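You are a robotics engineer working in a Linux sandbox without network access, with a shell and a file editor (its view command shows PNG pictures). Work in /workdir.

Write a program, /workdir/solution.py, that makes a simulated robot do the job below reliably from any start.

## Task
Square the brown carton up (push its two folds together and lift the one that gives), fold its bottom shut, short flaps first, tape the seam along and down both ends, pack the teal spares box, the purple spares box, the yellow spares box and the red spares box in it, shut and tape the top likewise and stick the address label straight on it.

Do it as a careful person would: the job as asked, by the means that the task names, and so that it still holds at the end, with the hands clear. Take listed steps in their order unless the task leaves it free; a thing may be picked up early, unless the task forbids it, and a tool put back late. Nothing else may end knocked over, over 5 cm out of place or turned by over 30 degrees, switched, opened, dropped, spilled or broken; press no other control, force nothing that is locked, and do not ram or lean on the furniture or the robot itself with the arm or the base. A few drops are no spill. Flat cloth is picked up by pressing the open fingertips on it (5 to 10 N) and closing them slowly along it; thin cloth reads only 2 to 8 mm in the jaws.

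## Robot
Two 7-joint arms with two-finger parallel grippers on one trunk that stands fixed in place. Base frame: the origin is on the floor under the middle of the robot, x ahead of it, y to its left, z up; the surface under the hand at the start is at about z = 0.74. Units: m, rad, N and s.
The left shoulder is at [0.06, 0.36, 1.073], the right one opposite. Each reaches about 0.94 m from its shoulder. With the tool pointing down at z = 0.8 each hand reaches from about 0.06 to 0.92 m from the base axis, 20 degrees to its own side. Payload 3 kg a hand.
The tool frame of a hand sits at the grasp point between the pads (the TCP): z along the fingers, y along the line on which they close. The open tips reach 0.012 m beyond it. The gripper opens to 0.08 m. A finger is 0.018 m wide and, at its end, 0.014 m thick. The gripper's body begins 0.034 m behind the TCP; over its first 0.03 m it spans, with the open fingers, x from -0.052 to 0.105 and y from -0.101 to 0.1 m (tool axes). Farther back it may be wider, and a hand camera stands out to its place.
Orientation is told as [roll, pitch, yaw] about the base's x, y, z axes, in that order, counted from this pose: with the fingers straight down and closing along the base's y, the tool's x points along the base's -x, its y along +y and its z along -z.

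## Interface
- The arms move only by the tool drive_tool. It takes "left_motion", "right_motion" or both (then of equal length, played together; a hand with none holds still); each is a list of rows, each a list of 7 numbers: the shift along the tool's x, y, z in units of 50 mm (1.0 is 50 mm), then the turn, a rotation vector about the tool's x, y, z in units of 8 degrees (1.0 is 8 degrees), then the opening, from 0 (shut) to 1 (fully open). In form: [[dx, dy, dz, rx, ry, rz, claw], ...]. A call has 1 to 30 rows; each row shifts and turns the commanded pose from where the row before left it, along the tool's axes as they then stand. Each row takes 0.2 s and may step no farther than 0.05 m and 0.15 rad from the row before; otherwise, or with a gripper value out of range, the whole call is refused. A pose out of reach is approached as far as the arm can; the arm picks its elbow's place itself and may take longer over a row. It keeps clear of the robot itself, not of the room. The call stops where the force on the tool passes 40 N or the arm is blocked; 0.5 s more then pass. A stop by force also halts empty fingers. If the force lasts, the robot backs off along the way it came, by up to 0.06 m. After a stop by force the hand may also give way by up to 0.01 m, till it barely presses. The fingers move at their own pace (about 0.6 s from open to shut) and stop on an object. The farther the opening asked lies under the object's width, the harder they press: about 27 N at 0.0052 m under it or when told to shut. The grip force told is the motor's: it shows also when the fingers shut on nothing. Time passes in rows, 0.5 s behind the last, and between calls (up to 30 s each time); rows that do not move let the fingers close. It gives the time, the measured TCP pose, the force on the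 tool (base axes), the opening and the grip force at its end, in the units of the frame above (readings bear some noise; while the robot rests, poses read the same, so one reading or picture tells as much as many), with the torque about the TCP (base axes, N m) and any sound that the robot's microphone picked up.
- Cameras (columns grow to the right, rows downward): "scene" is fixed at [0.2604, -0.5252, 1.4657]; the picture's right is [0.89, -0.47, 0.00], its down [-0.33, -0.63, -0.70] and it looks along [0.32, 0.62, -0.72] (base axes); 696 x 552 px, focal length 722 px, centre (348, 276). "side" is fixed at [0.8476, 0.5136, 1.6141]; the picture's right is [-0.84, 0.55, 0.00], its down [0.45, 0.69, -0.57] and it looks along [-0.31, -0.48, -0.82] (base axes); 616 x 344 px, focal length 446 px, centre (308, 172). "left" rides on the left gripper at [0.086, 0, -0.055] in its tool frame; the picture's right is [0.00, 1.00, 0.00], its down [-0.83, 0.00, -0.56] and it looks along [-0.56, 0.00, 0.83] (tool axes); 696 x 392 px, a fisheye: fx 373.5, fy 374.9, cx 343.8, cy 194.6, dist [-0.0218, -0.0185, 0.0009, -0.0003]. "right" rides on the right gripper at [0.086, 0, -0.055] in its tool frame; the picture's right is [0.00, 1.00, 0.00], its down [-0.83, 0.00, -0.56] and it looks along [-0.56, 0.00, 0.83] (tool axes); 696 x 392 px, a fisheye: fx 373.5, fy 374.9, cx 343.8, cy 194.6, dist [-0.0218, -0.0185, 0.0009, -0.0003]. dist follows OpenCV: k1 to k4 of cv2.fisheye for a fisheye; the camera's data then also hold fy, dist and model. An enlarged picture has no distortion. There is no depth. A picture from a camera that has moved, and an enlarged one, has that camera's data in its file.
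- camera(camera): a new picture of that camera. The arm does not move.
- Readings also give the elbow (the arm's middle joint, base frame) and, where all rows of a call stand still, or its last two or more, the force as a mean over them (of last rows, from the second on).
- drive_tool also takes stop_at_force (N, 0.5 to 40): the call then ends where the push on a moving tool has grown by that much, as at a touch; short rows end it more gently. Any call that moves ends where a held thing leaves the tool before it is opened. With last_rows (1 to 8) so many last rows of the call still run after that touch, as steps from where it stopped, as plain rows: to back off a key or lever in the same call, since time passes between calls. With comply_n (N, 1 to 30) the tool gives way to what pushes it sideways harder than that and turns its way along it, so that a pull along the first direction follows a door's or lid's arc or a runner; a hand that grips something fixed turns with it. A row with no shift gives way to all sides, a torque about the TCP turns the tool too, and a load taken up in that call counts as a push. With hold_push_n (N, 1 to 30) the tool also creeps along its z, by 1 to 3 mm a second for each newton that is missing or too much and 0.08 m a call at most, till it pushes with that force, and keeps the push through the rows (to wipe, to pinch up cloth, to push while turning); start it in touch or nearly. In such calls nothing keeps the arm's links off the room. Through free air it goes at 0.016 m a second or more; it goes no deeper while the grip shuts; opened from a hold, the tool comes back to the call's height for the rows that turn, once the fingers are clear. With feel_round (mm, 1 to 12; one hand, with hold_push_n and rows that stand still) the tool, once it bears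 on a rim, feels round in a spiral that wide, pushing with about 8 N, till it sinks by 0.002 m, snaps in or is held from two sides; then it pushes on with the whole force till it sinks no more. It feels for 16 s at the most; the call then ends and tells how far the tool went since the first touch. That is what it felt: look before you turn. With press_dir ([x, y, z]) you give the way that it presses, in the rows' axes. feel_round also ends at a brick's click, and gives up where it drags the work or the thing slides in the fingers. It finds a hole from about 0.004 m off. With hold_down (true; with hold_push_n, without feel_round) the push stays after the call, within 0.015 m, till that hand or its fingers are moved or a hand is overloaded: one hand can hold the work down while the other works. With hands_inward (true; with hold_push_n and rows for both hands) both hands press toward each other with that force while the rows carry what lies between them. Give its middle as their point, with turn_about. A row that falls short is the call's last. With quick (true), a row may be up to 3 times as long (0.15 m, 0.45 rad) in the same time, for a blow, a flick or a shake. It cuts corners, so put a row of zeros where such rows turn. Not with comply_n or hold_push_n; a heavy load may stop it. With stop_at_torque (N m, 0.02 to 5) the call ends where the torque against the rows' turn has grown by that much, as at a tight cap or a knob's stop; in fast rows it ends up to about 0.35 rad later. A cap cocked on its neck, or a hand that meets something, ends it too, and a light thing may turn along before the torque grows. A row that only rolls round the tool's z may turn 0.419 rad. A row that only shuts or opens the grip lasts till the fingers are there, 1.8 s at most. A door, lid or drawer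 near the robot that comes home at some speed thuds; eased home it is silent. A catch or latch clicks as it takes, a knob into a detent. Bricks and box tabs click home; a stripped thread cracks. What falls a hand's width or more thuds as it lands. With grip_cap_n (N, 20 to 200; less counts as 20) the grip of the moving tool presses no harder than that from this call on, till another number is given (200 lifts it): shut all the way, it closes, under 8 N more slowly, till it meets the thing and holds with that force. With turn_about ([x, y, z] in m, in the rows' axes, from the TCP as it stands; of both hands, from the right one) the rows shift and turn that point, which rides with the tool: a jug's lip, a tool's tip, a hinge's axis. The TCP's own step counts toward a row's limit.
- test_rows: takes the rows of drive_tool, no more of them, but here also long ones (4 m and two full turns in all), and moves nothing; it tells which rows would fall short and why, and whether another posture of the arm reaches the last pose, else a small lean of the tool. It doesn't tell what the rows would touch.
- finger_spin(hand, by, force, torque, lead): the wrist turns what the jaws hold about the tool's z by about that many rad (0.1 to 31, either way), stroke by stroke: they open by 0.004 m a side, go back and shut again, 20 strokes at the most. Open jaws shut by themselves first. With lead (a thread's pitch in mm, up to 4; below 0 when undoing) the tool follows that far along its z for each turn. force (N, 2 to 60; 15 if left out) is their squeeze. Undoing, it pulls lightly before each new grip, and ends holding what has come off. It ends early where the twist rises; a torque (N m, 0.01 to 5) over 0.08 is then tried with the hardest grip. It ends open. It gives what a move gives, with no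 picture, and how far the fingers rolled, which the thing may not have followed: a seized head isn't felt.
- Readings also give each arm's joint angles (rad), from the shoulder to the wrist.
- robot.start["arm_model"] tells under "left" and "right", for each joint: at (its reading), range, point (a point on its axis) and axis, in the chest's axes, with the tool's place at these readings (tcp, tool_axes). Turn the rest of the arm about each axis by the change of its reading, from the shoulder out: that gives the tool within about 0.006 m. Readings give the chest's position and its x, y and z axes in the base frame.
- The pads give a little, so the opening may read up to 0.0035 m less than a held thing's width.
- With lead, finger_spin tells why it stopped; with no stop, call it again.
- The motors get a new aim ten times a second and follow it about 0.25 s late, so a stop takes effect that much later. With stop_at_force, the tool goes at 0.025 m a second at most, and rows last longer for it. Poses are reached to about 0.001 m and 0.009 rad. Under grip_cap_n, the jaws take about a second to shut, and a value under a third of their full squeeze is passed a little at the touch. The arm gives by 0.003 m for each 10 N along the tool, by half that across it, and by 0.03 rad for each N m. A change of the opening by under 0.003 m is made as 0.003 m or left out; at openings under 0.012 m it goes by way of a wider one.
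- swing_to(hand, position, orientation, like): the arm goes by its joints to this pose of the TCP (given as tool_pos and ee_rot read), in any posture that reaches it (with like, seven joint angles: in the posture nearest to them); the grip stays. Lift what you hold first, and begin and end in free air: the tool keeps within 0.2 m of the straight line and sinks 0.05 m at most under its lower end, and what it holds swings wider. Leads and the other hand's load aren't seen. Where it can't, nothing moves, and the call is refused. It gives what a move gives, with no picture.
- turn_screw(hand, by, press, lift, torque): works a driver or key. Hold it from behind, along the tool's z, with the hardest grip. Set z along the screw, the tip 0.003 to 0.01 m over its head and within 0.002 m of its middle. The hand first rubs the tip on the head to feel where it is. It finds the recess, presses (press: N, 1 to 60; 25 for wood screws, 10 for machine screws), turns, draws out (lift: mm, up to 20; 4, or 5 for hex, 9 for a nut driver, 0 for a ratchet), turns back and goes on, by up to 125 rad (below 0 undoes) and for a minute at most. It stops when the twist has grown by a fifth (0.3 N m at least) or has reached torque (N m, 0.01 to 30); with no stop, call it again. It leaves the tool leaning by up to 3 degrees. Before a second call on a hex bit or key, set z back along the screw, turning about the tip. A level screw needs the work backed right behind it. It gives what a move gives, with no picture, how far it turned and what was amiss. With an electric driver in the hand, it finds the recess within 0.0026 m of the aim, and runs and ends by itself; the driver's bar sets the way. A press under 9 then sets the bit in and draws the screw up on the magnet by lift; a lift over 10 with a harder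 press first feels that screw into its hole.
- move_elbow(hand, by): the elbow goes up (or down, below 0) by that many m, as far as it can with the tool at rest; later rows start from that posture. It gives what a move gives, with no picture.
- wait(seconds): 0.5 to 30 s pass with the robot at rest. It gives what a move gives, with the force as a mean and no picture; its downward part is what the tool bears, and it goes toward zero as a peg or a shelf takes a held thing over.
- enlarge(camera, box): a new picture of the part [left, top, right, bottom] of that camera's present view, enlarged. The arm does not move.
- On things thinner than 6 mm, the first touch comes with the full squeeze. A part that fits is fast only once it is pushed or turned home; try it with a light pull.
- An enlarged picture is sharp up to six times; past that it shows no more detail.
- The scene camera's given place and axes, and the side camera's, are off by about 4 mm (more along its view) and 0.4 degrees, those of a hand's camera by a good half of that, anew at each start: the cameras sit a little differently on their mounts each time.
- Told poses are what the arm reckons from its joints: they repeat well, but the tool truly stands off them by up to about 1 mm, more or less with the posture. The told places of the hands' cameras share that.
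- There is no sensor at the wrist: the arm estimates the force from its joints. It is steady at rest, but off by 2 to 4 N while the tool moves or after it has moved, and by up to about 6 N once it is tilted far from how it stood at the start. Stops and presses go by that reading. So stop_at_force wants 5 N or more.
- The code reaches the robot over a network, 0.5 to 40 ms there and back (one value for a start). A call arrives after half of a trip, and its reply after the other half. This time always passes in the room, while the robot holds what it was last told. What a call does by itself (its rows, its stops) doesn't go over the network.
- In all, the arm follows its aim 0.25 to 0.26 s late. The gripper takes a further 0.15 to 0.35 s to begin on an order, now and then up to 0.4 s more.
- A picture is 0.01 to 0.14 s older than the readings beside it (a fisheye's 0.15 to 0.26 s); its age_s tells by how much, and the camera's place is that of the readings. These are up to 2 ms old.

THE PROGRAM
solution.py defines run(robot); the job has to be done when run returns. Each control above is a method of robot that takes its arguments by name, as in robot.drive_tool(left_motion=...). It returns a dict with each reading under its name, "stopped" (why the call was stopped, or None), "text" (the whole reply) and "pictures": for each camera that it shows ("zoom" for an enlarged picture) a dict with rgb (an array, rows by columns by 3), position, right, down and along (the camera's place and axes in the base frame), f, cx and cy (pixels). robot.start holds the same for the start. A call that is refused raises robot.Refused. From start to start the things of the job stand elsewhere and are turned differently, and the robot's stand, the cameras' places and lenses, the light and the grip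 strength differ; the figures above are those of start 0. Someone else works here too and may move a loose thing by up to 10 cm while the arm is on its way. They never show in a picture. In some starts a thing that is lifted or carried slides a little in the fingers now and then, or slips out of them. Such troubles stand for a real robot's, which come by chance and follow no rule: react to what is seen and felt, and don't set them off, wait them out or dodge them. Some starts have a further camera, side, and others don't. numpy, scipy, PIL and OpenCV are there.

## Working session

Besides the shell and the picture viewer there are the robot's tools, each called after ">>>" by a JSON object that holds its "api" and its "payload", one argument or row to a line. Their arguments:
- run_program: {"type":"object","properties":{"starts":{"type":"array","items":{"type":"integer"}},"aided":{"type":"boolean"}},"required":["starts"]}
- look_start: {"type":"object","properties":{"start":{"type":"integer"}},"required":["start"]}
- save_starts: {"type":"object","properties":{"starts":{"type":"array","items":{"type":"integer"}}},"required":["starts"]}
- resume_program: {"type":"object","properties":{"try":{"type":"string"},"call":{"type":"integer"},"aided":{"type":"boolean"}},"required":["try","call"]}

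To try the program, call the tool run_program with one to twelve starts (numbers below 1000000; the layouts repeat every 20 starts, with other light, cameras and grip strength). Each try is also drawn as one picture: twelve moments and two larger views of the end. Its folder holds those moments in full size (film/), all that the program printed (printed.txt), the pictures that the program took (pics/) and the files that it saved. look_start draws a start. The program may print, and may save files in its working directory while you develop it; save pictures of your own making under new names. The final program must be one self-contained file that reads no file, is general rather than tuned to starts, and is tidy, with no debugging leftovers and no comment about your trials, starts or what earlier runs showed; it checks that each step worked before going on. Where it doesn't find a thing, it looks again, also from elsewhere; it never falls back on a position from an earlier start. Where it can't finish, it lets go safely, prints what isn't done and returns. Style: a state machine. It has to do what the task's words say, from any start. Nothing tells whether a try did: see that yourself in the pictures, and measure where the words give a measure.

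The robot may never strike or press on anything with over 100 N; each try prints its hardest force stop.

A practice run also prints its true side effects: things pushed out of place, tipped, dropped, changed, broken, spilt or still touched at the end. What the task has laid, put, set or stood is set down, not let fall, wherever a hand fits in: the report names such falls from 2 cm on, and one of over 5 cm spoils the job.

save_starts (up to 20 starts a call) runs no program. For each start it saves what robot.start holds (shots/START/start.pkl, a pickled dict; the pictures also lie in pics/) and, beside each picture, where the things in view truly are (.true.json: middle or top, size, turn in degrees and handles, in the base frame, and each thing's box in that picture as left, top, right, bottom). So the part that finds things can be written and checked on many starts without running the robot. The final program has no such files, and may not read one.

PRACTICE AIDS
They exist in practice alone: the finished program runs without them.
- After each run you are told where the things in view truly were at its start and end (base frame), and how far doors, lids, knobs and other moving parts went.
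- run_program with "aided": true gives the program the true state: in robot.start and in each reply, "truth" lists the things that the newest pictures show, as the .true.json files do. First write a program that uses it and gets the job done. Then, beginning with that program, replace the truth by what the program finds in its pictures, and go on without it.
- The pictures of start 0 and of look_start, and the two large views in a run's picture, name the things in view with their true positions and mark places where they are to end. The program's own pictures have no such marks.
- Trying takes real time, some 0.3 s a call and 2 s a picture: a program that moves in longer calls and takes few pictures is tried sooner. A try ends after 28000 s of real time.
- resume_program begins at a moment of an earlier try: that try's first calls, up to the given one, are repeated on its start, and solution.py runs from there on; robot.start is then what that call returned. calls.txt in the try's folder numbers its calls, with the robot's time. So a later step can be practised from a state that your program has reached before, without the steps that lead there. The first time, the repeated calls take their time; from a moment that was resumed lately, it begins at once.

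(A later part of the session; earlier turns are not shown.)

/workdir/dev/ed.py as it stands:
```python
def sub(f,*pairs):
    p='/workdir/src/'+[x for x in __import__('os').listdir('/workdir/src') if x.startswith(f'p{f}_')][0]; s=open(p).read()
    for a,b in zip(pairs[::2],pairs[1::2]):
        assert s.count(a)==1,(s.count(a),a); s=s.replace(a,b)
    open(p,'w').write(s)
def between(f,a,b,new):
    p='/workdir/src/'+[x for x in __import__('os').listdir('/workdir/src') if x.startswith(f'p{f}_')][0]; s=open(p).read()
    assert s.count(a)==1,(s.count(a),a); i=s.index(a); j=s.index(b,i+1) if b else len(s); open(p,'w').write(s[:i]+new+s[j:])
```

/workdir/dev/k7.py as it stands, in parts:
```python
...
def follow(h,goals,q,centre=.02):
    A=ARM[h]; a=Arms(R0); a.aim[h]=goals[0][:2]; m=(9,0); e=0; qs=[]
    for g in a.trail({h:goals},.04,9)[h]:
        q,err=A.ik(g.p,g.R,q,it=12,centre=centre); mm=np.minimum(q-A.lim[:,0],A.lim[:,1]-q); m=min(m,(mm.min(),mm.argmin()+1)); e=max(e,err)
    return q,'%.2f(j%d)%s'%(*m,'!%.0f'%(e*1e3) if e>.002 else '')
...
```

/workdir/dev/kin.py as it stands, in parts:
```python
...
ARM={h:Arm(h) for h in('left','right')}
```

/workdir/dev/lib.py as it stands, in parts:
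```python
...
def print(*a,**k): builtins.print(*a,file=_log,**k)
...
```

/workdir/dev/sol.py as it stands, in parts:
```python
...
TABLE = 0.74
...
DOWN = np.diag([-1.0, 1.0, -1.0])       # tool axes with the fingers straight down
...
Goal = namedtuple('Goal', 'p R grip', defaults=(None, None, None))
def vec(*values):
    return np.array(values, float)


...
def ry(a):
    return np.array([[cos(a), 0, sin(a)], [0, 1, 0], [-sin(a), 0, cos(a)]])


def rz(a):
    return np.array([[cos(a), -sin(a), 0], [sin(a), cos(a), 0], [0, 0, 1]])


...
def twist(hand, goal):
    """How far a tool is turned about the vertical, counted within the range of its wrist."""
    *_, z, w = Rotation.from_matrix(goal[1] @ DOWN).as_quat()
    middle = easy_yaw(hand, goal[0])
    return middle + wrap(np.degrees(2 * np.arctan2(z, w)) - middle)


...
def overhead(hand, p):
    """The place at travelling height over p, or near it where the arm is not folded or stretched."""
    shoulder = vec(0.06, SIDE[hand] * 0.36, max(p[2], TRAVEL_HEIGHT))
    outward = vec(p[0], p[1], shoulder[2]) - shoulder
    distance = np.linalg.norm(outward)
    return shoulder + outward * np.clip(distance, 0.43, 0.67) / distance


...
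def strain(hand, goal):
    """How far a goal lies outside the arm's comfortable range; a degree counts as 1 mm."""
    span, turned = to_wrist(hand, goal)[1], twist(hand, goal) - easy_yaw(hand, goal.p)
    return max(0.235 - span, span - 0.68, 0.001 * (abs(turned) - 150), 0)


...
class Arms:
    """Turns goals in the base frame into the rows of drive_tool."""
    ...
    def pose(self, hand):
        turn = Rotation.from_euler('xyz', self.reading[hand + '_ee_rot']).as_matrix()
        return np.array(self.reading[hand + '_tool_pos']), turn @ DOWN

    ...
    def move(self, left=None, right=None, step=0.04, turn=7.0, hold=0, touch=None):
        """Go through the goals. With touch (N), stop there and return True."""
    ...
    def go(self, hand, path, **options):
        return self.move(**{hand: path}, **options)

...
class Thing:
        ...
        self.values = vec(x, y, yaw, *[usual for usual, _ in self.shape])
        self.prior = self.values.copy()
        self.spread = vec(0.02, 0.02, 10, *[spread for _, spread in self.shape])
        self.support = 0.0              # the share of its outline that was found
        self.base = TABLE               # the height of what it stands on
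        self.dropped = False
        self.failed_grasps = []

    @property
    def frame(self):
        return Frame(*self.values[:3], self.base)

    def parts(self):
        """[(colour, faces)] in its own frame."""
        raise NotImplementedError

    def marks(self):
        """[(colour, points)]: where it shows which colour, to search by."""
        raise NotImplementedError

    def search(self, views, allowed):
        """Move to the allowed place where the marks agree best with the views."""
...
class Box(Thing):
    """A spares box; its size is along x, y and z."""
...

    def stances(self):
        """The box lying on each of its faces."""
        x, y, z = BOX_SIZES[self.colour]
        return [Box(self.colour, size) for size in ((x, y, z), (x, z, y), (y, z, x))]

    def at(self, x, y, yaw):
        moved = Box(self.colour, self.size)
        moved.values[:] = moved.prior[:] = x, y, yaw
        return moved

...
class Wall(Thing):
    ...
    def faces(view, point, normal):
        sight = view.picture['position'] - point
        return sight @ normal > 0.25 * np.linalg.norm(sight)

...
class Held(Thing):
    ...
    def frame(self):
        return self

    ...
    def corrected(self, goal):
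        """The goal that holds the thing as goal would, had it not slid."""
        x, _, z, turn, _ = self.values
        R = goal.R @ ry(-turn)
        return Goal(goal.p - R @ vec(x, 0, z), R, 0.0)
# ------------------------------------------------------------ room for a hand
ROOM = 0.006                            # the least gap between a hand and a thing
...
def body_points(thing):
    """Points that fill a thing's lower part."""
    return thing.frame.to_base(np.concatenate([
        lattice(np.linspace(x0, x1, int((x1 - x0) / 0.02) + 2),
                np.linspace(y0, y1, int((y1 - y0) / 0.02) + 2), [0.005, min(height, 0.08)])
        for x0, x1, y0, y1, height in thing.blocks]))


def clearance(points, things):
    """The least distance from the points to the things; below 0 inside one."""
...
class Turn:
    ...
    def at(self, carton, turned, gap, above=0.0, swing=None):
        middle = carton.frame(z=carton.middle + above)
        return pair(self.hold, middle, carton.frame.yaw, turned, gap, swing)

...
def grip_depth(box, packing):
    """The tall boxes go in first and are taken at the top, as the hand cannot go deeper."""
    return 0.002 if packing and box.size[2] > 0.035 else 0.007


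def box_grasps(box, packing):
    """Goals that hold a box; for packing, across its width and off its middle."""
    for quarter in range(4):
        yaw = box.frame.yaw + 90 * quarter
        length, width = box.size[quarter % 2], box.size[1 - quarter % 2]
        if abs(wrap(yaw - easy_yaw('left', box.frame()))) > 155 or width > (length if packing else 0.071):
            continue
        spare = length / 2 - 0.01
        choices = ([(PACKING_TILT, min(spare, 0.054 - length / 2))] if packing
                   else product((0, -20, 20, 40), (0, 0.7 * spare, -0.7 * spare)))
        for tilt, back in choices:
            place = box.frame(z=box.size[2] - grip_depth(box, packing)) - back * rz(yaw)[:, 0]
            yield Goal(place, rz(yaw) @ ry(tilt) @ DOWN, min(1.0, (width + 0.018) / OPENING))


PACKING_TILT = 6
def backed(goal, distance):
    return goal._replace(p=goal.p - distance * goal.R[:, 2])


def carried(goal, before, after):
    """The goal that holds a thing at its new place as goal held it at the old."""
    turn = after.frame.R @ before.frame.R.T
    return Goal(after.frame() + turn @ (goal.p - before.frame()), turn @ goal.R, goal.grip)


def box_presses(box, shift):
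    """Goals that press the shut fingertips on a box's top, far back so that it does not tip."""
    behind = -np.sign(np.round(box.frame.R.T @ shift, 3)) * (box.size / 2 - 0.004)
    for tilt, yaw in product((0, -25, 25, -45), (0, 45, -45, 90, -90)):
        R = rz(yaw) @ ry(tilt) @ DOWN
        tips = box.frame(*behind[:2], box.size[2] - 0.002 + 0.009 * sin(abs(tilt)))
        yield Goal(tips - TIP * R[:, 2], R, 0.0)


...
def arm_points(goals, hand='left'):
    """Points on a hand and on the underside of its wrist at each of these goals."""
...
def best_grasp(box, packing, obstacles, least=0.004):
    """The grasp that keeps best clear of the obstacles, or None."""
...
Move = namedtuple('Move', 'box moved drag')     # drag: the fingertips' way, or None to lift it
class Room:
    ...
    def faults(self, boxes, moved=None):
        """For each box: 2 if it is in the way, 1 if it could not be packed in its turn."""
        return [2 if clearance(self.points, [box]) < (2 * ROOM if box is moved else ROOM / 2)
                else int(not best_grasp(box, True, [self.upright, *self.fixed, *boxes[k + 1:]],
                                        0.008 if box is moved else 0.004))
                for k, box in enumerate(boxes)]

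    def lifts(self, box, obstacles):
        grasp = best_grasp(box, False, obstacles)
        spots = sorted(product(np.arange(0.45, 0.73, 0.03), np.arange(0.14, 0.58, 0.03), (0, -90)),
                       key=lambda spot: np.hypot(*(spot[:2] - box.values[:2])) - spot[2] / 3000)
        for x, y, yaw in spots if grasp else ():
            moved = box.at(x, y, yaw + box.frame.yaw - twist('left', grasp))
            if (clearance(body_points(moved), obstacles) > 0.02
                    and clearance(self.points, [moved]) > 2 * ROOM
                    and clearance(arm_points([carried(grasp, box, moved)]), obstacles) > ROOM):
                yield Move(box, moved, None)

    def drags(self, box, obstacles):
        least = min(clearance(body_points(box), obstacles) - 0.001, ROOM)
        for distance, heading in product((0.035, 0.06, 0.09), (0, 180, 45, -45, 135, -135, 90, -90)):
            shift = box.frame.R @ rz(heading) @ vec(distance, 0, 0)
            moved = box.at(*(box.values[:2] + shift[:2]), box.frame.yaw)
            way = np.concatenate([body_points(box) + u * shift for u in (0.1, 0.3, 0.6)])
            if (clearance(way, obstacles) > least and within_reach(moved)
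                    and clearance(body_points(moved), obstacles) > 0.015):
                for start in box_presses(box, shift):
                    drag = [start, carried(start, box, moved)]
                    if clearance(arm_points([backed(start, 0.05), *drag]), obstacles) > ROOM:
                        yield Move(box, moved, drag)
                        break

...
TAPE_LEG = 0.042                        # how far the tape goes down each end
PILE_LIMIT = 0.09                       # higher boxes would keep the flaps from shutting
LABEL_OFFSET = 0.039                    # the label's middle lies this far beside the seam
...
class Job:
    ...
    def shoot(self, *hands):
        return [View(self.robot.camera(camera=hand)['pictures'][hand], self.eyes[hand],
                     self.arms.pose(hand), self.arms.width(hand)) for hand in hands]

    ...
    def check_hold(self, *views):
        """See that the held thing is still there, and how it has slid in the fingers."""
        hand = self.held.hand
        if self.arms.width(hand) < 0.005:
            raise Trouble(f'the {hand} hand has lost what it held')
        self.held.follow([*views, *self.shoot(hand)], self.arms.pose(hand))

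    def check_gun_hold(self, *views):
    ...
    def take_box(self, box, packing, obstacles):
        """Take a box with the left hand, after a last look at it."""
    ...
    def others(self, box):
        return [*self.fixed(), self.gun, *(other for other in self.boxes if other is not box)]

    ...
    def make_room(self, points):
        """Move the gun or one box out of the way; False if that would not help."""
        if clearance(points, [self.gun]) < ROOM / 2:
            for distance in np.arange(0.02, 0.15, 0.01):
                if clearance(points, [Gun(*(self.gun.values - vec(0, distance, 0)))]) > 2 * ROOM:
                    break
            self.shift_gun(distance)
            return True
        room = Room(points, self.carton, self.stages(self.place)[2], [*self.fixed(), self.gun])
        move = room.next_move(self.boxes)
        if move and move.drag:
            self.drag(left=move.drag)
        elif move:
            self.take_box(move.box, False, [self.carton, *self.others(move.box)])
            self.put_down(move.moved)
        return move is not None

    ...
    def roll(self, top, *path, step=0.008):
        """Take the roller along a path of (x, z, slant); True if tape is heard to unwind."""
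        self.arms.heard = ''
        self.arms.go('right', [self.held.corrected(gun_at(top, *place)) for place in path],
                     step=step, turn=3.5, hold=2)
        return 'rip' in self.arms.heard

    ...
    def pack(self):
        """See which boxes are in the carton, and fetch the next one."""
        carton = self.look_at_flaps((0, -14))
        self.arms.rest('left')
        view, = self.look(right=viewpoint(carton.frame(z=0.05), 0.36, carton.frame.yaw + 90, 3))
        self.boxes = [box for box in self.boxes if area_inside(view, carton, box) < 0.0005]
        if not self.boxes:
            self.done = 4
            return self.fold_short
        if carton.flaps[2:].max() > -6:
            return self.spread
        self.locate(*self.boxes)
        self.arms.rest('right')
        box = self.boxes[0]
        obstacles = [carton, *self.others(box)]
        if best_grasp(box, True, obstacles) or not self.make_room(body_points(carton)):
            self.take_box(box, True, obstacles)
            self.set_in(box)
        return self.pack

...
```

```bash
cd /workdir; grep -n -B8 -A12 "did not get hold" runs/111_start6[457]/log.txt | cut -d/ -f2- | cut -c1-170 | grep -v "area\|find Carton"; grep -h "pick_up\|reach_down" runs/111_start65/trace.txt | sed -E 's/ q\[[^]]*\] el\[[^]]*\]//g' | cut -c1-170 | grep " L\["
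```

```text
111_start65/log.txt-83-     344 held yellow [-0.9 -0.4 1.2 -0.2 0.0] s1.00 true[2.0 1.0 0.0] tilt0
111_start65/log.txt-84-     345 near Carton/Ss[0.528 -0.093] [28.0 -6.0 -1.0 0.0 8.0 -16.0] s0.78 err[-4.2 -2.8] z0.792 yaw 27.0 bt=-16 ft=-15 bw=92 rw=88 lw=88 bb=90 lb=
111_start65/log.txt-85-    347 set_in:2065 drive_tool  stopped in row 21 (left hand): the force on the tool changed by as much as was asked; the commanded  
111_start65/log.txt-86-[351|760s] pack
111_start65/log.txt-90-     366 near red[0.492 0.346] [-41.4] s1.00 err[1.2 -0.3 0.6]
111_start65/log.txt:91:!! pack: the left hand did not get hold of the thing
111_start65/log.txt-92-[375|800s] pack
111_start65/log.txt-95-     390 near red[0.456 0.281] [-39.1] s1.00 err[0.5 -0.8 -0.1]
111_start65/log.txt-96-     394 held red [0.3 -0.0 -0.5 0.6 0.5] s1.00 true[2.0 0.0 -1.0] tilt0
111_start65/log.txt-97-     398 held red [-0.0 -0.2 0.1 -0.1 0.7] s1.00 true[1.0 -0.0 1.0] tilt0
111_start65/log.txt-98-     399 near Carton/Ss[0.535 -0.089] [28.0 -1.0 1.0 0.0 -14.0 -16.0] s0.95 err[2.3 0.9] z0.792 yaw 27.0 ft=-15 bt=-16 bw=92 rw=88 lw=88 fb=90 lb=9
111_start65/log.txt-99-    401 set_in:2065 drive_tool  stopped in row 22 (left hand): the force on the tool changed by as much as was asked; the commanded  
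111_start65/log.txt-100-[405|858s] pack
111_start65/log.txt-103-[413|870s] fold_short
279 627s take_box:1612>reach_down:1548 L[0.624 0.354 0.848] F[1.3 1.1 -0.3] T[-0.21 0.1 0.08] w0.0679 g0.0  
280 631s take_box:1612>reach_down:1549 L[0.619 0.36 0.778] F[-0.8 0.2 0.1] T[-0.06 -0.05 0.05] w0.0679 g0.1  
281 633s take_box:1613>pick_up:1555 L[0.619 0.36 0.778] F[-0.7 0.1 0.1] T[-0.07 -0.06 0.06] w0.0485 g28.8  
283 634s take_box:1613>pick_up:1561 L[0.623 0.355 0.838] F[-0.9 1.0 0.1] T[-0.13 -0.02 -0.08] w0.0485 g28.9  
308 676s take_box:1612>reach_down:1548 L[0.583 0.248 0.85] F[0.3 -0.2 -0.9] T[0.01 0.3 0.13] w0.0641 g0.2  
309 680s take_box:1612>reach_down:1549 L[0.575 0.252 0.78] F[-0.7 0.0 -0.8] T[-0.03 -0.05 0.09] w0.0641 g0.1  
310 682s take_box:1613>pick_up:1555 L[0.575 0.251 0.78] F[-0.9 -0.3 -1.4] T[-0.03 -0.1 0.06] w0.0446 g29.0  
312 683s take_box:1613>pick_up:1561 L[0.582 0.249 0.84] F[0.7 -1.8 -1.2] T[0.1 0.21 -0.17] w0.0446 g28.9  
338 734s take_box:1612>reach_down:1548 L[0.457 0.233 0.835] F[-0.5 0.4 -0.2] T[-0.11 0.01 0.07] w0.0655 g0.0  
339 737s take_box:1612>reach_down:1549 L[0.451 0.236 0.765] F[1.7 0.4 -2.3] T[-0.11 0.16 0.11] w0.0655 g0.1  
340 739s take_box:1613>pick_up:1555 L[0.451 0.236 0.765] F[1.7 0.4 -2.6] T[-0.08 0.16 0.09] w0.0468 g29.6  
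342 741s take_box:1613>pick_up:1561 L[0.456 0.233 0.825] F[0.7 0.0 -1.7] T[-0.07 0.09 -0.11] w0.0468 g28.9  
367 785s take_box:1612>reach_down:1548 L[0.482 0.355 0.827] F[-0.1 -1.2 -1.4] T[0.12 -0.01 -0.07] w0.0578 g0.1  
368 788s take_box:1612>reach_down:1549 L[0.476 0.36 0.757] F[0.5 0.4 0.2] T[-0.24 0.1 0.19] w0.0578 g0.1  
369 790s take_box:1613>pick_up:1555 L[0.476 0.36 0.757] F[0.5 0.4 0.2] T[-0.27 0.1 0.17] w0.0 g22.9  
370 793s take_box:1613>pick_up:1557 L[0.476 0.36 0.758] F[0.5 0.4 0.2] T[-0.27 0.1 0.17] w0.0581 g0.1  
391 824s take_box:1612>reach_down:1548 L[0.446 0.289 0.828] F[-0.2 0.6 0.4] T[-0.06 -0.01 -0.05] w0.0581 g0.0  
392 827s take_box:1612>reach_down:1549 L[0.44 0.294 0.758] F[-1.1 -1.3 0.0] T[-0.02 -0.05 0.0] w0.0581 g0.0  
393 829s take_box:1613>pick_up:1555 L[0.44 0.295 0.758] F[0.1 -0.2 -1.5] T[0.03 0.03 0.09] w0.0396 g29.3  
395 831s take_box:1613>pick_up:1561 L[0.445 0.291 0.818] F[-1.0 0.4 -1.0] T[-0.14 -0.02 -0.04] w0.0396 g29.0  
```

```bash
cd /workdir; cat dev/harness.py; cat dev/ed.py dev/w.py
```

```text
"""dev wrapper: logging, truth comparison, checkpoints"""
import sys,os,pickle,time,builtins,traceback,json
sys.path.insert(0,'/workdir/dev')
import sol
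from sol import *
np.set_printoptions(precision=4,suppress=True,linewidth=220)
LOG=open('log.txt','a',buffering=1)
def log(*a): builtins.print(*a,file=LOG)
sol.print=lambda *a: (log('!!',*a),builtins.print(*a))
def r(v,n=3): return str(np.round(v,n).tolist()).replace(', ',' ')
WATCH=(); WATCHCAM=('scene',)
def watch(s,rep):
    T=s.T; f=vec(*T['brown carton']['centre']); out=f"carton{r(f)} {T['brown carton']['yaw']}/{T['brown carton'].get('tilt')}"
    g=s.fresh.get('red tape gun')
    if g:
        R=Rotation.from_euler('xyz',rep['right_ee_rot']).as_matrix(); p=vec(*rep['right_tool_pos'])
        out+=f" gun{r((vec(*g['centre'])-p)@R*1e3,0)} h{r((vec(*g['handles'][0])-p)@R*1e3,0)} w{rep['right_grip_width']} g{rep['right_gripper_force']} F{r(rep['right_force'],0)}"
    return out
class Spy:
    def __init__(s,robot,n=0): s._r=robot; s.start=robot.start; s.Refused=robot.Refused; s.n=n; s.T={}; s.fresh={}; s.t=robot.start['time']; s.calls=open('trace.txt','a',buffering=1); s.note(robot.start)
    def note(s,rep):
        if rep.get('truth'):
            s.fresh={t['name']:t for t in rep['truth']}; s.T.update(s.fresh)
    def __getattr__(s,name):
        def f(**kw):
            if LIMIT and s.n>=LIMIT: raise Stop()
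            rep=getattr(s._r,name)(**kw); s.n+=1; s.note(rep); s.t=rep.get('time',s.t)
            if name!='camera':
                fr=[x for x in traceback.extract_stack() if x.filename.endswith('sol.py') and x.name not in('move','go','both','run','travel','<lambda>')]
                fr=fr or traceback.extract_stack()[-3:-1]
                hs=[h for h in HANDS if h+'_motion' in kw or kw.get('hand')==h] or HANDS
                heard=[l[7:] for l in rep['text'].split('\n') if l.startswith('heard')]
                line=f"{s.n} {s.t:.0f}s {'>'.join(f'{x.name}:{x.lineno}' for x in fr[-2:])} "+' '.join(f"{h[0].upper()}{r(rep[h+'_tool_pos'])} F{r(rep[h+'_force'],1)} T{r(rep[h+'_wrist_torque'],2)} w{rep[h+'_grip_width']} g{rep[h+'_gripper_force']} q{r(rep[h+'_joint angles'],1)} el{r(rep[h+'_elbow'],2)}" for h in hs)+f" {heard or ''} {rep['stopped'] or ''}"
                s.calls.write(line+'\n')
                odd=[x for x in heard if set(x.replace(',',' ').split())-{'rip'}]
                if rep['stopped'] or odd or 'out of reach' in rep['text']: log('   ',s.n,f"{fr[-1].name}:{fr[-1].lineno}",name,odd or '',(rep['stopped'] or '')[:100],[l[:150] for l in rep['text'].split('\n') if 'out of reach' in l] or '')
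                if WATCH and fr[-1].name in WATCH:
                    for cam in WATCHCAM: q=s._r.camera(camera=cam); s.note(q)
                    s.n+=len(WATCHCAM); log('   W',s.n,fr[-1].name,watch(s,rep))
                if rep['left_elbow'][1]>0.45: log('    elbow',s.n,rep['left_elbow'])
            return rep
        return f
def name(t): return t.colour if isinstance(t,Box) else type(t).__name__+('' if not isinstance(t,Carton) else '/'+'SL'[t.lying]+'os'[t.shut])
def versus(t,T):
    try:
        if isinstance(t,FlatCarton): c=T['brown carton']; yaw=c['yaw']+90; P=vec(*c['centre'])+rz(yaw)@vec(0,-.08,0); per=360
        elif isinstance(t,Carton):
            f=vec(*T['brown carton']['centre']); k=T.get('brown carton back wall'); fl=' '.join(''.join(w[0] for w in n.split()[2:4])+f"={v['now']:.0f}" for n,v in T.items() if 'now' in v and 'carton' in n and abs(v['now'])>.5)
            if k is None: return f" true front {r(f)} yaw {T['brown carton']['yaw']} {fl}"
            P=(f+k['centre'])/2; return f" err{r((t.values[:2]-P[:2])*1e3,1)} z{P[2]:.3f} yaw {T['brown carton']['yaw']} {fl}"
        elif isinstance(t,Box): c=T[t.colour+' spares box']; yaw=c['yaw']+90; P=vec(*c['centre']); per=90 if t.colour=='yellow' else 180
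        elif isinstance(t,Label): c=T['address label']; yaw=c['yaw']+90; P=vec(*c['centre']); per=360
        elif isinstance(t,Gun): c=T['red tape gun']; yaw=c['yaw']; P=vec(*c['centre']); per=360
        else: return ''
        return f" err{r([*((t.values[:2]-P[:2])*1e3),wrap(t.values[2]-yaw,per)],1)}"
    except KeyError: return ''
def desc(t,T): return f"{name(t)}{r(t.values[:2])} {r(t.values[2:],0 if len(t.values)>3 else 1)} s{t.support:.2f}{versus(t,T)}"
_ai=sol.area_inside
def _area(v,c,b):
    a=_ai(v,c,b); log('      area',b.colour,round(a*1e6)); return a
sol.area_inside=_area
_fit=sol.fit
def _f(things,*a,**k):
    _fit(things,*a,**k)
    if sys._getframe(1).f_code.co_name=='finish': log('      LABEL',desc(things[0],{}))
sol.fit=_f
_tw=sol.twist
def _twist(h,g):
    t=_tw(h,g)
    if sys._getframe(1).f_code.co_name=='travel' and abs(t-easy_yaw(h,g[0]))>150: log('      TWIST',h,round(t),round(t-easy_yaw(h,g[0])),[f'{x.name}:{x.lineno}' for x in traceback.extract_stack()[-5:-2]])
    return t
sol.twist=_twist
class Stop(BaseException): pass
STATES=[n for n,f in vars(Job).items() if callable(f)]; STATES=STATES[STATES.index('survey'):]
class DevJob(Job):
    until=None
    def shoot(s,*hands):
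        v=Job.shoot(s,*hands[:1]); s.T=dict(s.robot.fresh)
        for h in hands[1:]: v+=Job.shoot(s,h); s.T.update(s.robot.fresh)
        for i,(h,x) in enumerate(zip(hands,v)): pickle.dump((x.picture,s.eyes[h].values.copy(),s.eyes[h].grey,s.arms.pose(h),s.arms.width(h),s.T),open(f'view{s.robot.n-len(hands)+i+1:03d}.pkl','wb')) if SAVE else 0
        return v
    def find(s,t,views):
        ok=Job.find(s,t,views); v=versus(t,s.T)
        if not ok and sys._getframe(1).f_code.co_name!='look_at_carton' or ok and (isinstance(t,Carton) or t.support<0.75): log('    ',s.robot.n,'find' if ok else 'MISS',desc(t,s.T if ok else {}))
        return ok
    def still_there(s,t,views):
        ok=Job.still_there(s,t,views); log('    ',s.robot.n,'near' if ok else 'MOVED',desc(t,s.T)); return ok
    def check_hold(s,*views):
        Job.check_hold(s,*views); h=s.held; e=''
        t=s.T.get('red tape gun' if isinstance(h.thing,Gun) else h.thing.colour+' spares box')
        if t:
            c=h.thing.frame(z=h.thing.size[2]/2) if isinstance(h.thing,Box) else h.thing.frame(0,0,.029)
            e=f"true{r(((vec(*t['centre'])-h.pose[0])@h.pose[1]-(c-h.grasp.p)@h.grasp.R)*1e3,0)} tilt{t.get('tilt')}"
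        log('    ',s.robot.n,'SLID' if abs(h.values[3])>5 or abs(h.values[:3]).max()>.006 or h.support<.6 else 'held',name(h.thing),r(h.values*[1e3,1e3,1e3,1,1],1),f's{h.support:.2f}',e)
    def choose_place(s):
        p=Job.choose_place(s); log('     place',r(p.origin[:2]),*[r(e.values*[1e3,1e3,1e3,1,1,1],1) for e in s.eyes.values()],desc(s.leaflet,{})); return p
def wrapstate(n):
    def f(s,*a,**k):
        if not a and not k and sys._getframe(1).f_code.co_name=='run':
            log(f'[{s.robot.n}|{s.robot.t:.0f}s] {n}')
            d={k:v for k,v in vars(s).items() if k not in('robot','arms','survey','state')}; pickle.dump((n,d,s.arms.aim,s.arms.grip),open(f'ck{s.robot.n:03d}.pkl','wb'))
            if n==s.until or DROPS and n=='right_gun' and max(s.visits.values())>6: raise Stop()
        return getattr(Job,n)(s,*a,**k)
    f.__name__=n; return f
for n in STATES: setattr(DevJob,n,wrapstate(n))
SAVE=True
def main(robot,ck=None,until=None,state=None,watch=(),cams=('scene',),limit=None):
    global WATCH,WATCHCAM,LIMIT; WATCH=watch; WATCHCAM=cams; LIMIT=limit
    if isinstance(ck,(int,tuple)):
        import glob,re
        c=[]
        for run in (ck if isinstance(ck,tuple) else (ck,)):
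          for f in glob.glob(f'/workdir/runs/{run:03d}_*/log.txt'):
            for m in re.finditer(r'^\[(\d+)\|(\d+)s\]',open(f).read(),re.M):
                if abs(int(m[2])-robot.start['time'])<40:
                    p=f'{os.path.dirname(f)}/ck{int(m[1]):03d}.pkl'; a=pickle.load(open(p,'rb'))[2]
                    c.append((abs(int(m[2])-robot.start['time'])*.001+sum(np.linalg.norm(a[h][0]-robot.start[h+'_tool_pos']) for h in HANDS),p))
        ck=min(c)[1]; log('from',ck,sorted(c)[:2])
    n=int(ck[-7:-4]) if ck else 0
    job=DevJob(Spy(robot,n)); job.until=until
    if ck:
        st,d,job.arms.aim,job.arms.grip=pickle.load(open(ck,'rb')); vars(job).update(d); job.state=getattr(job,state or st)
        job.gun.__dict__.setdefault('failed_grasps',[])
        job.arms.resting['right'][1]=job.place.origin[1]-.22
        if job.gun_place is None: job.gun_place=Gun(*job.gun.values)
    try: job.run()
    except Stop: pass
    except Exception: log(traceback.format_exc()); raise
    log('END done',job.done,{k:v for k,v in job.visits.items() if v>2},f'{job.robot.t:.0f}s')

def gun_truth(s):
    s.robot.camera(camera='right'); g=s.robot.T.get('red tape gun'); return {k:g[k] for k in('centre','yaw','tilt','handles')}
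_ffg=Job.find_fallen_gun
def ffg(s):
    s.robot.T.pop('red tape gun',None); GD.clear()
    try: g=_ffg(s)
    finally: t=s.robot.T.get('red tape gun'); log('      TRUE',t and [t[k] for k in('centre','yaw','tilt','handles')])
    log('      FALLEN',r(g.point(vec(0,0,.029))),r(g.values[2:],0),r(g.point(vec(-.093,-.017,.029))),f's{g.support:.2f}',GL); return g
DevJob.find_fallen_gun=ffg
DROPS=[]
def drops(s):
    log(f'[{s.robot.n}|{s.robot.t:.0f}s] drops')
    if not DROPS: raise Stop()
    s.look_at_flaps((88,50)); s.arms.rest(*HANDS)
    u=DROPS.pop(0); s.visits.clear(); top=s.carton.top.moved(z=SKIN); arms=s.arms
    gun=s.gun; way=lifting(gun,None); old=sol.lifting
    if u<1: sol.lifting=lambda t,g:[tipped(t,v) for v in np.linspace(0,u,8)]
    try: s.take_gun()
    finally: sol.lifting=old
    if u>1:
        P=[way[-1],gun_at(top,.06,.04,10,y=-.18),gun_at(top,.15,.03,0,y=-.05),gun_at(top,-.16,-.042,36,y=-.135),way[-1]]
        k=int(u)-1; a,b=P[k],P[k+1]; f=u-int(u)
        if k>=1: arms.go('right',a if k==1 else [P[1],a])
        arms.go('right',Goal(a.p+f*(b.p-a.p),a.R@(Rotation.from_matrix(a.R.T@b.R)**f).as_matrix()),hold=2)
    log('   DROP',u,r(arms.aim['right'][0])); p,R=arms.aim['right']
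    s.held=None; s.gun.dropped=True
    try: arms.go('right',Goal(grip=.4))
    except Trouble as t: log('   (drop)',t)
    arms.go('right',Goal(p-.04*R[:,2]),step=.05); arms.wait(2)
    return s.drops
DevJob.drops=drops
GL=[]; GD={}
_lk=FallenGun.likeness
def lk(g,v):
    x=_lk(g,v); GD[id(g)]=(round(float(x),2),*[int(a) for a in g.values[2:]]); GL[:]=sorted(GD.values())[-1:-4:-1]; return x
FallenGun.likeness=lk
_rd=Job.reach_down
def rd(s,h,g):
    if sys._getframe(1).f_code.co_name=='right_gun': log('      PLAN grip',g.grip,r(g.p),'z',r(g.R[:,2],1),'x',r(g.R[:,0],1))
    return _rd(s,h,g)
DevJob.reach_down=rd
def sub(f,*pairs):
    p='/workdir/src/'+[x for x in __import__('os').listdir('/workdir/src') if x.startswith(f'p{f}_')][0]; s=open(p).read()
    for a,b in zip(pairs[::2],pairs[1::2]):
        assert s.count(a)==1,(s.count(a),a); s=s.replace(a,b)
    open(p,'w').write(s)
def between(f,a,b,new):
    p='/workdir/src/'+[x for x in __import__('os').listdir('/workdir/src') if x.startswith(f'p{f}_')][0]; s=open(p).read()
    assert s.count(a)==1,(s.count(a),a); i=s.index(a); j=s.index(b,i+1) if b else len(s); open(p,'w').write(s[:i]+new+s[j:])
"""offline helpers: load saved views of a run"""
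import sys,pickle,glob,time; sys.path.insert(0,'/workdir/dev')
from sol import *
np.set_printoptions(precision=4,suppress=True,linewidth=200)
def rundir(run,start=None): return sorted(glob.glob(f'/workdir/runs/{int(run):03d}_start{start if start is not None else "*"}'))[0]
def load(d,*ns):
    vs=[];T={}
    for n in ns:
        pic,mount,grey,pose,width,t=pickle.load(open(f'{d}/view{n:03d}.pkl','rb')); e=Eye(); e.values=mount; e.grey=grey
        vs.append(View(pic,e,pose,width)); T.update(t)
    return vs,T
def draw(v,things,k=1.5,flip=True):
    im=cv2.resize(v.picture['rgb'][...,::-1],None,fx=k,fy=k,interpolation=cv2.INTER_CUBIC); im[cv2.resize(v.open,im.shape[1::-1])<.5]//=2
    for t in things:
        for j in range(len(t.parts())):
            o=Outline(t,j,v,3)
            for a in getattr(o,'missing',[]): cv2.circle(im,tuple(np.round((a+.5)*k-.5).astype(int)),1,(255,0,255),-1)
            if len(o.edge):
                for a,e in zip(o.pixels(),o.errors()): cv2.circle(im,tuple(np.round((a+.5)*k-.5).astype(int)),1,(0,255,0) if abs(e)<1 else (0,0,255) if e>0 else (255,0,0),-1)
    return im[::-1,::-1].copy() if flip and v.picture['down'][2]>0 else im
def save(ims,cols=2,name='m'):
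    while len(ims)%cols: ims.append(ims[0]*0)
    cv2.imwrite(f'/workdir/v/{name}.png',np.vstack([np.hstack(ims[i:i+cols]) for i in range(0,len(ims),cols)]))
def ck(d,n): return pickle.load(open(f'{d}/ck{n:03d}.pkl','rb'))[1]
_oi=Outline.__init__
def draw2(v,things,k=2,box=None):
    im=cv2.resize(v.picture['rgb'][...,::-1],None,fx=k,fy=k,interpolation=cv2.INTER_CUBIC); im[cv2.resize(v.open,im.shape[1::-1])<.5]//=2
    for t in things:
        for c,f in t.parts():
            m=cv2.resize(v.cover(t.frame.to_base(f)),im.shape[1::-1],interpolation=cv2.INTER_LINEAR)>.5
            cs,_=cv2.findContours(m.astype(np.uint8),cv2.RETR_LIST,cv2.CHAIN_APPROX_NONE)
            for q in cs:
                for p in q[::4,0]: im[p[1],p[0]]=(0,255,0)
    if box is not None:
        c=(v.project(box[0])*k).astype(int); h=box[1]; im=cv2.copyMakeBorder(im,h,h,h,h,0)[c[1]:c[1]+2*h,c[0]:c[0]+2*h]
    return im[::-1,::-1].copy() if v.picture['down'][2]>0 else im
```

```bash
cd /workdir; for s in 64 65 67 69; do echo $s; grep -h "set_in:2065" runs/111_start$s/trace.txt | sed -E 's/ q\[[^]]*\] el\[[^]]*\]//g' | cut -c1-125 | head -6; done; cat dev/k7.py | head -60
```

```text
64
354 736s pack:2048>set_in:2065 L[0.542 -0.106 0.796] F[1.6 -0.4 1.3] T[0.05 0.26 0.03] w0.0485 g28.9  
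384 790s pack:2048>set_in:2065 L[0.522 -0.069 0.796] F[0.0 -1.3 -0.1] T[0.13 0.13 0.15] w0.0445 g29.0  
413 844s pack:2048>set_in:2065 L[0.542 -0.107 0.809] F[1.2 0.8 1.8] T[-0.02 -0.01 -0.04] w0.0467 g29.0  stopped in row 21 (le
443 897s pack:2048>set_in:2065 L[0.522 -0.072 0.804] F[2.2 -0.4 4.2] T[0.06 0.25 0.13] w0.0395 g28.7  stopped in row 21 (left
65
288 646s pack:2048>set_in:2065 L[0.543 -0.109 0.796] F[-0.6 -1.4 -0.7] T[0.1 0.08 0.09] w0.0485 g28.7  
318 700s pack:2048>set_in:2065 L[0.524 -0.073 0.797] F[0.9 -1.9 -0.1] T[0.21 0.26 0.19] w0.0446 g29.1  
347 752s pack:2048>set_in:2065 L[0.543 -0.11 0.809] F[0.3 -1.2 1.0] T[0.0 0.11 0.05] w0.0468 g28.3  stopped in row 21 (left h
401 847s pack:2048>set_in:2065 L[0.524 -0.074 0.804] F[1.0 0.3 1.6] T[0.02 0.0 0.07] w0.0396 g29.0  stopped in row 22 (left h
67
274 613s pack:2048>set_in:2065 L[0.544 -0.107 0.797] F[-0.2 -0.8 1.0] T[-0.01 0.03 0.3] w0.0483 g33.5  
304 667s pack:2048>set_in:2065 L[0.525 -0.071 0.796] F[0.7 -1.8 0.8] T[0.19 0.33 0.16] w0.0444 g34.1  
333 720s pack:2048>set_in:2065 L[0.544 -0.107 0.809] F[-0.1 -0.2 1.7] T[0.0 0.0 0.15] w0.0465 g33.6  stopped in row 20 (left 
363 773s pack:2048>set_in:2065 L[0.524 -0.071 0.804] F[-2.5 0.2 0.1] T[0.05 -0.31 0.18] w0.0395 g33.9  stopped in row 21 (lef
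69
465 1016s pack:2048>set_in:2065 L[0.492 -0.15 0.797] F[1.8 -1.0 0.2] T[0.1 0.02 0.12] w0.0487 g22.1  
519 1110s pack:2048>set_in:2065 L[0.474 -0.112 0.811] F[1.1 -0.3 0.9] T[0.01 0.06 0.2] w0.0408 g21.6  stopped in row 20 (left
548 1161s pack:2048>set_in:2065 L[0.494 -0.15 0.809] F[2.6 -0.7 2.5] T[0.0 0.31 0.09] w0.047 g22.5  stopped in row 20 (left h
577 1212s pack:2048>set_in:2065 L[0.475 -0.113 0.831] F[0.8 0.8 3.6] T[-0.08 -0.01 -0.06] w0.0396 g21.6  stopped in row 16 (l
584 1227s pack:2048>set_in:2065 L[0.494 -0.15 0.833] F[1.0 -0.7 3.6] T[-0.03 0.13 -0.03] w0.0396 g22.1  stopped in row 16 (le
621 1294s pack:2048>set_in:2065 L[0.474 -0.113 0.831] F[1.4 0.1 2.2] T[-0.15 0.04 0.05] w0.0396 g22.4  stopped in row 17 (lef
from w import *
from kin import ARM
class R0:
    start={h+k:v for h in HANDS for k,v in (('_grip_width',.08),('_ee_rot',[0,0,0]),('_tool_pos',[.5,0,1]))}
def follow(h,goals,q,centre=.02):
    A=ARM[h]; a=Arms(R0); a.aim[h]=goals[0][:2]; m=(9,0); e=0; qs=[]
    for g in a.trail({h:goals},.04,9)[h]:
        q,err=A.ik(g.p,g.R,q,it=12,centre=centre); mm=np.minimum(q-A.lim[:,0],A.lim[:,1]-q); m=min(m,(mm.min(),mm.argmin()+1)); e=max(e,err)
    return q,'%.2f(j%d)%s'%(*m,'!%.0f'%(e*1e3) if e>.002 else '')
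def path(turn,start,end):
    return [(Goal(vec(.54,.3,1.09),DOWN,1),Goal(vec(.54,-.3,1.09),DOWN,1)),pair(over_side,start),turn.at(start,0,.025,.08,max(turn.swing,-20)),turn.at(start,0,.025,.06),turn.at(start,0,0),*turn.carry(start,end,0)[::3],turn.at(end,90,.03,.06),pair(over_side,end)]
def test(turn,start,end):
    P=path(turn,start,end)
    return ' '.join(follow(h,[p[k] for p in P],Arms.USUAL_JOINTS*vec(s,1,s,1,s,1,1))[1] for k,(h,s) in enumerate(SIDE.items()))
if __name__=='__main__':
  for swing,slope,gx in ((-35,12,-.045),(-50,12,-.045),(-20,12,-.045),(-35,20,-.045),(-35,20,-.02),(-20,20,-.03),(-10,18,-.03)):
    print(swing,slope,gx,' | '.join(test(Turn((gx,0),swing,slope),Carton(Frame(x,y,yaw),False,False),Carton(Frame(x,y,8),True,True)) for x,y,yaw in ((.532,-.094,28),(.548,-.078,34),(.485,-.128,28),(.48,-.17,30))))
```

```bash
cd /workdir/dev; cat > k8.py <<'E'
from k7 import *
print(ARM['left'].lim)
h='left'
for tilt,z in ((45,.03),(-45,.065)):
  print('tilt',tilt)
  for x,y in ((.38,.15),(.38,.35),(.5,.15),(.5,.35),(.62,.15),(.62,.35),(.72,.2),(.72,.4)):
    out=[]
    for yaw in (90,45,0,-45,-90,-135,-180):
        g=Goal(vec(x,y,TABLE+z),rz(yaw)@ry(tilt)@DOWN,1)
        a=Goal(vec(.54,.3,1.09),DOWN,1); b=g._replace(p=overhead(h,g.p))
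        mid=Goal((a.p+b.p)/2,rz(twist(h,g)/2)@DOWN,1)
        q,s=follow(h,[a,mid,b,backed(g,.09),g],Arms.USUAL_JOINTS)
        out.append(f"{yaw}:{s}/{max(strain(h,g),strain(h,backed(g,.09)))*1e3:.0f}")
    print(x,y,' '.join(out))
E
python3 k8.py
```

```text
[[-2.8623  2.8623]
 [-1.7279  1.7279]
 [-2.8623  2.8623]
 [ 0.1047  3.0369]
 [-2.8623  2.8623]
 [-0.576   3.1241]
 [-3.6477  2.0769]]
tilt 45
0.38 0.15 90:0.23(j4)/25 45:0.59(j4)/0 0:0.65(j4)/0 -45:0.65(j4)/0 -90:0.65(j4)/0 -135:0.40(j4)/0 -180:0.12(j4)/48
0.38 0.35 90:0.35(j4)/0 45:0.56(j4)/0 0:0.65(j4)/0 -45:0.56(j4)/0 -90:0.36(j4)/0 -135:0.02(j4)/67 -180:0.00(j4)!287/77
0.5 0.15 90:0.54(j4)/16 45:0.76(j4)/0 0:0.75(j4)/0 -45:0.75(j4)/0 -90:0.75(j4)/0 -135:0.59(j4)/0 -180:0.38(j4)/0
0.5 0.35 90:0.62(j4)/0 45:0.70(j4)/0 0:0.70(j4)/0 -45:0.70(j4)/0 -90:0.64(j4)/0 -135:0.28(j4)/0 -180:0.00(j4)!221/8
0.62 0.15 90:0.79(j4)/10 45:0.79(j4)/0 0:0.43(j2)!17/55 -45:0.00(j2)!98/50 -90:0.79(j4)/0 -135:0.79(j4)/0 -180:0.46(j5)/0
0.62 0.35 90:0.79(j4)/0 45:0.79(j4)/0 0:0.56(j2)/28 -45:0.79(j4)/0 -90:0.79(j4)/0 -135:0.63(j4)/0 -180:0.00(j5)!8/0
0.72 0.2 90:0.79(j4)/1 45:0.29(j2)!17/54 0:0.31(j2)!96/142 -45:0.30(j2)!78/119 -90:0.68(j2)/0 -135:0.79(j4)/0 -180:0.42(j5)/0
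0.72 0.4 90:0.79(j4)/0 45:0.12(j2)!42/81 0:0.33(j2)!87/129 -45:0.32(j2)!28/65 -90:0.79(j4)/0 -135:0.79(j4)/0 -180:0.00(j6)!20/0
tilt -45
0.38 0.15 90:0.00(j7)!197/26 45:0.00(j7)!10/0 0:0.00(j4)!76/64 -45:0.00(j4)!199/78 -90:0.19(j4)/0 -135:0.56(j4)/0 -180:0.64(j7)/0
0.38 0.35 90:0.00(j7)!43/1 45:0.00(j4)!112/81 0:0.00(j1)!657/109 -45:0.00(j4)!124/92 -90:0.32(j4)/0 -135:0.54(j4)/0 -180:0.41(j7)/0
0.5 0.15 90:0.00(j7)!119/23 45:0.00(j7)!152/0 0:0.00(j6)!34/0 -45:0.00(j6)!69/0 -90:0.54(j4)/0 -135:0.75(j4)/0 -180:0.67(j7)/0
0.5 0.35 90:0.00(j7)!158/0 45:0.00(j7)!145/0 0:0.00(j4)!183/30 -45:0.14(j4)/0 -90:0.59(j4)/0 -135:0.67(j7)/0 -180:0.39(j7)/0
0.62 0.15 90:0.00(j7)!46/16 45:0.00(j7)!64/0 0:0.00(j7)!65/0 -45:0.64(j5)/0 -90:0.79(j4)/0 -135:0.79(j4)/0 -180:0.47(j4)!17/54
0.62 0.35 90:0.00(j7)!50/0 45:0.00(j7)!117/0 0:0.00(j6)!80/0 -45:0.61(j4)/0 -90:0.79(j4)/0 -135:0.79(j4)/0 -180:0.48(j7)/28
0.72 0.2 90:0.00(j7)!13/7 45:0.00(j7)!19/0 0:0.00(j7)!29/0 -45:0.79(j4)/0 -90:0.79(j4)/0 -135:0.00(j2)!101/53 -180:0.09(j4)!90/141
0.72 0.4 90:0.00(j7)!12/0 45:0.00(j7)!49/0 0:0.00(j6)!15/0 -45:0.79(j4)/0 -90:0.79(j4)/0 -135:0.04(j4)!40/80 -180:0.43(j7)!79/129
```

```bash
cd /workdir/dev; sed -i 's/((45,.03),(-45,.065))/((65,.06),(-25,.03))/; s/(90,45,0,-45,-90,-135,-180)/(90,45,0,-45,-90,-135,-180,-225)/' k8.py; python3 k8.py | sed 's/(j/j/g; s/)//g'
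```

```text
[[-2.8623  2.8623]
 [-1.7279  1.7279]
 [-2.8623  2.8623]
 [ 0.1047  3.0369]
 [-2.8623  2.8623]
 [-0.576   3.1241]
 [-3.6477  2.0769]]
tilt 65
0.38 0.15 90:0.25j4/25 45:0.65j4/0 0:0.65j4/0 -45:0.65j4/0 -90:0.65j4/0 -135:0.50j4/0 -180:0.04j4/52 -225:0.00j4!368/76
0.38 0.35 90:0.46j4/0 45:0.68j4/0 0:0.68j4/0 -45:0.68j4/0 -90:0.47j4/0 -135:0.04j4/44 -180:0.00j2!375/126 -225:0.00j2!229/57
0.5 0.15 90:0.55j4/16 45:0.76j4/0 0:0.55j2/21 -45:0.48j2/30 -90:0.75j4/0 -135:0.62j4/0 -180:0.24j4/0 -225:0.00j6!253/4
0.5 0.35 90:0.69j4/0 45:0.70j4/0 0:0.69j2/0 -45:0.70j4/0 -90:0.70j4/0 -135:0.25j4/0 -180:0.00j5!80/17 -225:0.00j2!106/28
0.62 0.15 90:0.79j4/10 45:0.57j2/11 0:0.21j2!98/137 -45:0.08j4!80/131 -90:0.64j2/0 -135:0.79j4/0 -180:0.27j5/0 -225:0.00j6!114/10
0.62 0.35 90:0.79j4/0 45:0.00j2!101/43 0:0.16j4!73/115 -45:0.38j2!12/49 -90:0.79j4/0 -135:0.59j4/0 -180:0.00j5!79/0 -225:0.00j2!46/29
0.72 0.2 90:0.79j4/1 45:0.16j2!73/113 0:0.25j2!182/226 -45:0.30j2!155/196 -90:0.00j2!55/41 -135:0.79j4/0 -180:0.13j5/0 -225:0.00j2!565/18
0.72 0.4 90:0.69j2/0 45:0.20j2!104/153 0:0.41j2!168/215 -45:0.18j2!88/132 -90:0.77j2/0 -135:0.79j4/0 -180:0.00j5!68/0 -225:0.79j4/26
tilt -25
0.38 0.15 90:0.00j7!48/30 45:0.00j7!174/0 0:0.02j4/26 -45:0.00j1!40/43 -90:0.19j4/0 -135:0.44j4/0 -180:0.56j4/0 -225:0.36j7/0
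0.38 0.35 90:0.00j7!31/0 45:0.00j4!137/65 0:0.00j4!198/101 -45:0.00j4!90/71 -90:0.16j4/0 -135:0.36j4/0 -180:0.36j7/0 -225:0.00j7/28
0.5 0.15 90:0.00j7!104/20 45:0.00j7!46/0 0:0.00j7!10/0 -45:0.33j4/0 -90:0.53j4/0 -135:0.75j4/0 -180:0.69j7/0 -225:0.24j7/0
0.5 0.35 90:0.00j7!88/0 45:0.00j7!92/0 0:0.03j6/0 -45:0.25j4/0 -90:0.52j4/0 -135:0.70j4/0 -180:0.35j7/0 -225:0.00j7!7/28
0.62 0.15 90:0.00j7!30/14 45:0.07j7/0 0:0.51j6/0 -45:0.56j6/0 -90:0.79j4/0 -135:0.79j4/0 -180:0.75j7/0 -225:0.16j7/5
0.62 0.35 90:0.00j7!16/0 45:0.12j7/0 0:0.31j6/0 -45:0.66j4/0 -90:0.79j4/0 -135:0.79j4/0 -180:0.46j7/0 -225:0.00j7!35/29
0.72 0.2 90:0.00j7!5/5 45:0.42j7/0 0:0.59j6/0 -45:0.75j6/0 -90:0.79j4/0 -135:0.76j2/0 -180:0.36j4/42 -225:0.04j7/28
0.72 0.4 90:0.14j7/0 45:0.72j7/0 0:0.52j6/0 -45:0.79j4/0 -90:0.79j4/0 -135:0.76j2/0 -180:0.43j7/27 -225:0.00j7!32/29
```

```bash
cd /workdir/dev; cat > e1.py <<'E'
from ed import *
sub(3,'''    def stances(self):
        """The box lying on each of its faces."""''','''    @property
    def on_end(self):
        return self.size[2] > 0.055

    def stances(self):
        """The box lying on each of its faces."""''',
'''        x, _, z, turn, _ = self.values
        R = goal.R @ ry(-turn)
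''','''        x, _, z, turn, sprung = self.values
        R = goal.R @ rz(-sprung if abs(sprung) > 3 else 0) @ ry(-turn)
''')
sub(4,'''        choices = ([(PACKING_TILT, min(spare, 0.054 - length / 2))] if packing
                   else product((0, -20, 20, 40), (0, 0.7 * spare, -0.7 * spare)))
''','''        if packing:
            choices = [(PACKING_TILT, min(spare, 0.054 - length / 2))]
        elif box.on_end:
            choices = [(40, 0), (30, 0)]
        else:
            choices = product((0, -20, 20, 40), (0, 0.7 * spare, -0.7 * spare))
''',
'''def box_presses(box, shift):''','''def laid_flat(box, grasp):
    """The box as it is put down, and the hold on it then.

    One that stands on its end is tipped forward, and swivels flat as it meets the table.
    """
    if not box.on_end:
        return box, grasp
    yaw = twist('left', grasp)
    height, width, length = abs(rz(box.frame.yaw - yaw)) @ box.size
    lying = Box(box.colour, np.round((length, width, height), 3)).at(*box.values[:2], yaw)
    place = lying.frame(grip_depth(box, False) - length / 2, 0, max(height / 2, 0.02))
    return lying, Goal(place, rz(yaw) @ ry(-20) @ DOWN, grasp.grip)


def box_presses(box, shift):''',
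'''                else int(not best_grasp(box, True, [self.upright, *self.fixed, *boxes[k + 1:]],
                                        0.008 if box is moved else 0.004))
''','''                else int(box.on_end
                         or not best_grasp(box, True, [self.upright, *self.fixed, *boxes[k + 1:]],
                                           0.008 if box is moved else 0.004))
''')
between(4,'    def lifts(self','    def drags(self','''    def lifts(self, box, obstacles):
        grasp = best_grasp(box, False, obstacles)
        if grasp is None:
            return
        lying, hold = laid_flat(box, grasp)
        twists = (-90,) if hold.R[2, 0] < -0.1 else (0, -90)    # the wrist cannot lean back at 0
        spots = sorted(product(np.arange(0.45, 0.73, 0.03), np.arange(0.14, 0.58, 0.03), twists),
                       key=lambda spot: np.hypot(*(spot[:2] - box.values[:2])) - spot[2] / 3000)
        for x, y, yaw in spots:
            moved = lying.at(x, y, yaw + lying.frame.yaw - twist('left', hold))
            if (clearance(body_points(moved), obstacles) > 0.02
                    and clearance(self.points, [moved]) > 2 * ROOM
                    and clearance(arm_points([carried(hold, lying, moved)]), obstacles) > ROOM):
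                yield Move(box, moved, None)

''')
sub(5,'''PILE_LIMIT = 0.09 ''','''PILE_LIMIT = 0.096''',
'''            self.take_box(move.box, False, [self.carton, *self.others(move.box)])
''','''            box = move.box
            self.take_box(box, False, [self.carton, *self.others(box)])
            lying, self.held.grasp = laid_flat(box, self.held.grasp)
            box.size, box.values[2] = lying.size, lying.frame.yaw
''',
'''        if best_grasp(box, True, obstacles) or not self.make_room(body_points(carton)):
''','''        ready = not box.on_end and best_grasp(box, True, obstacles)
        if ready or not self.make_room(body_points(carton)):
''',
'''        self.held.follow([*views, *self.shoot(hand)], self.arms.pose(hand))
''','''        self.held.width = self.arms.width(hand)
        self.held.follow([*views, *self.shoot(hand)], self.arms.pose(hand))
''',
'''        self.arms.heard = ''
        self.arms.go('right', [self.held''','''        if abs(self.arms.width('right') - self.held.width) > 0.001:     # it pries the jaws open
            self.check_hold()
        self.arms.heard = ''
        self.arms.go('right', [self.held''')
E
python3 e1.py; cd ..; dev/S "ck='/workdir/runs/111_start69/ck494.pkl',until='fold_short'"
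```

```text
(no output)
```

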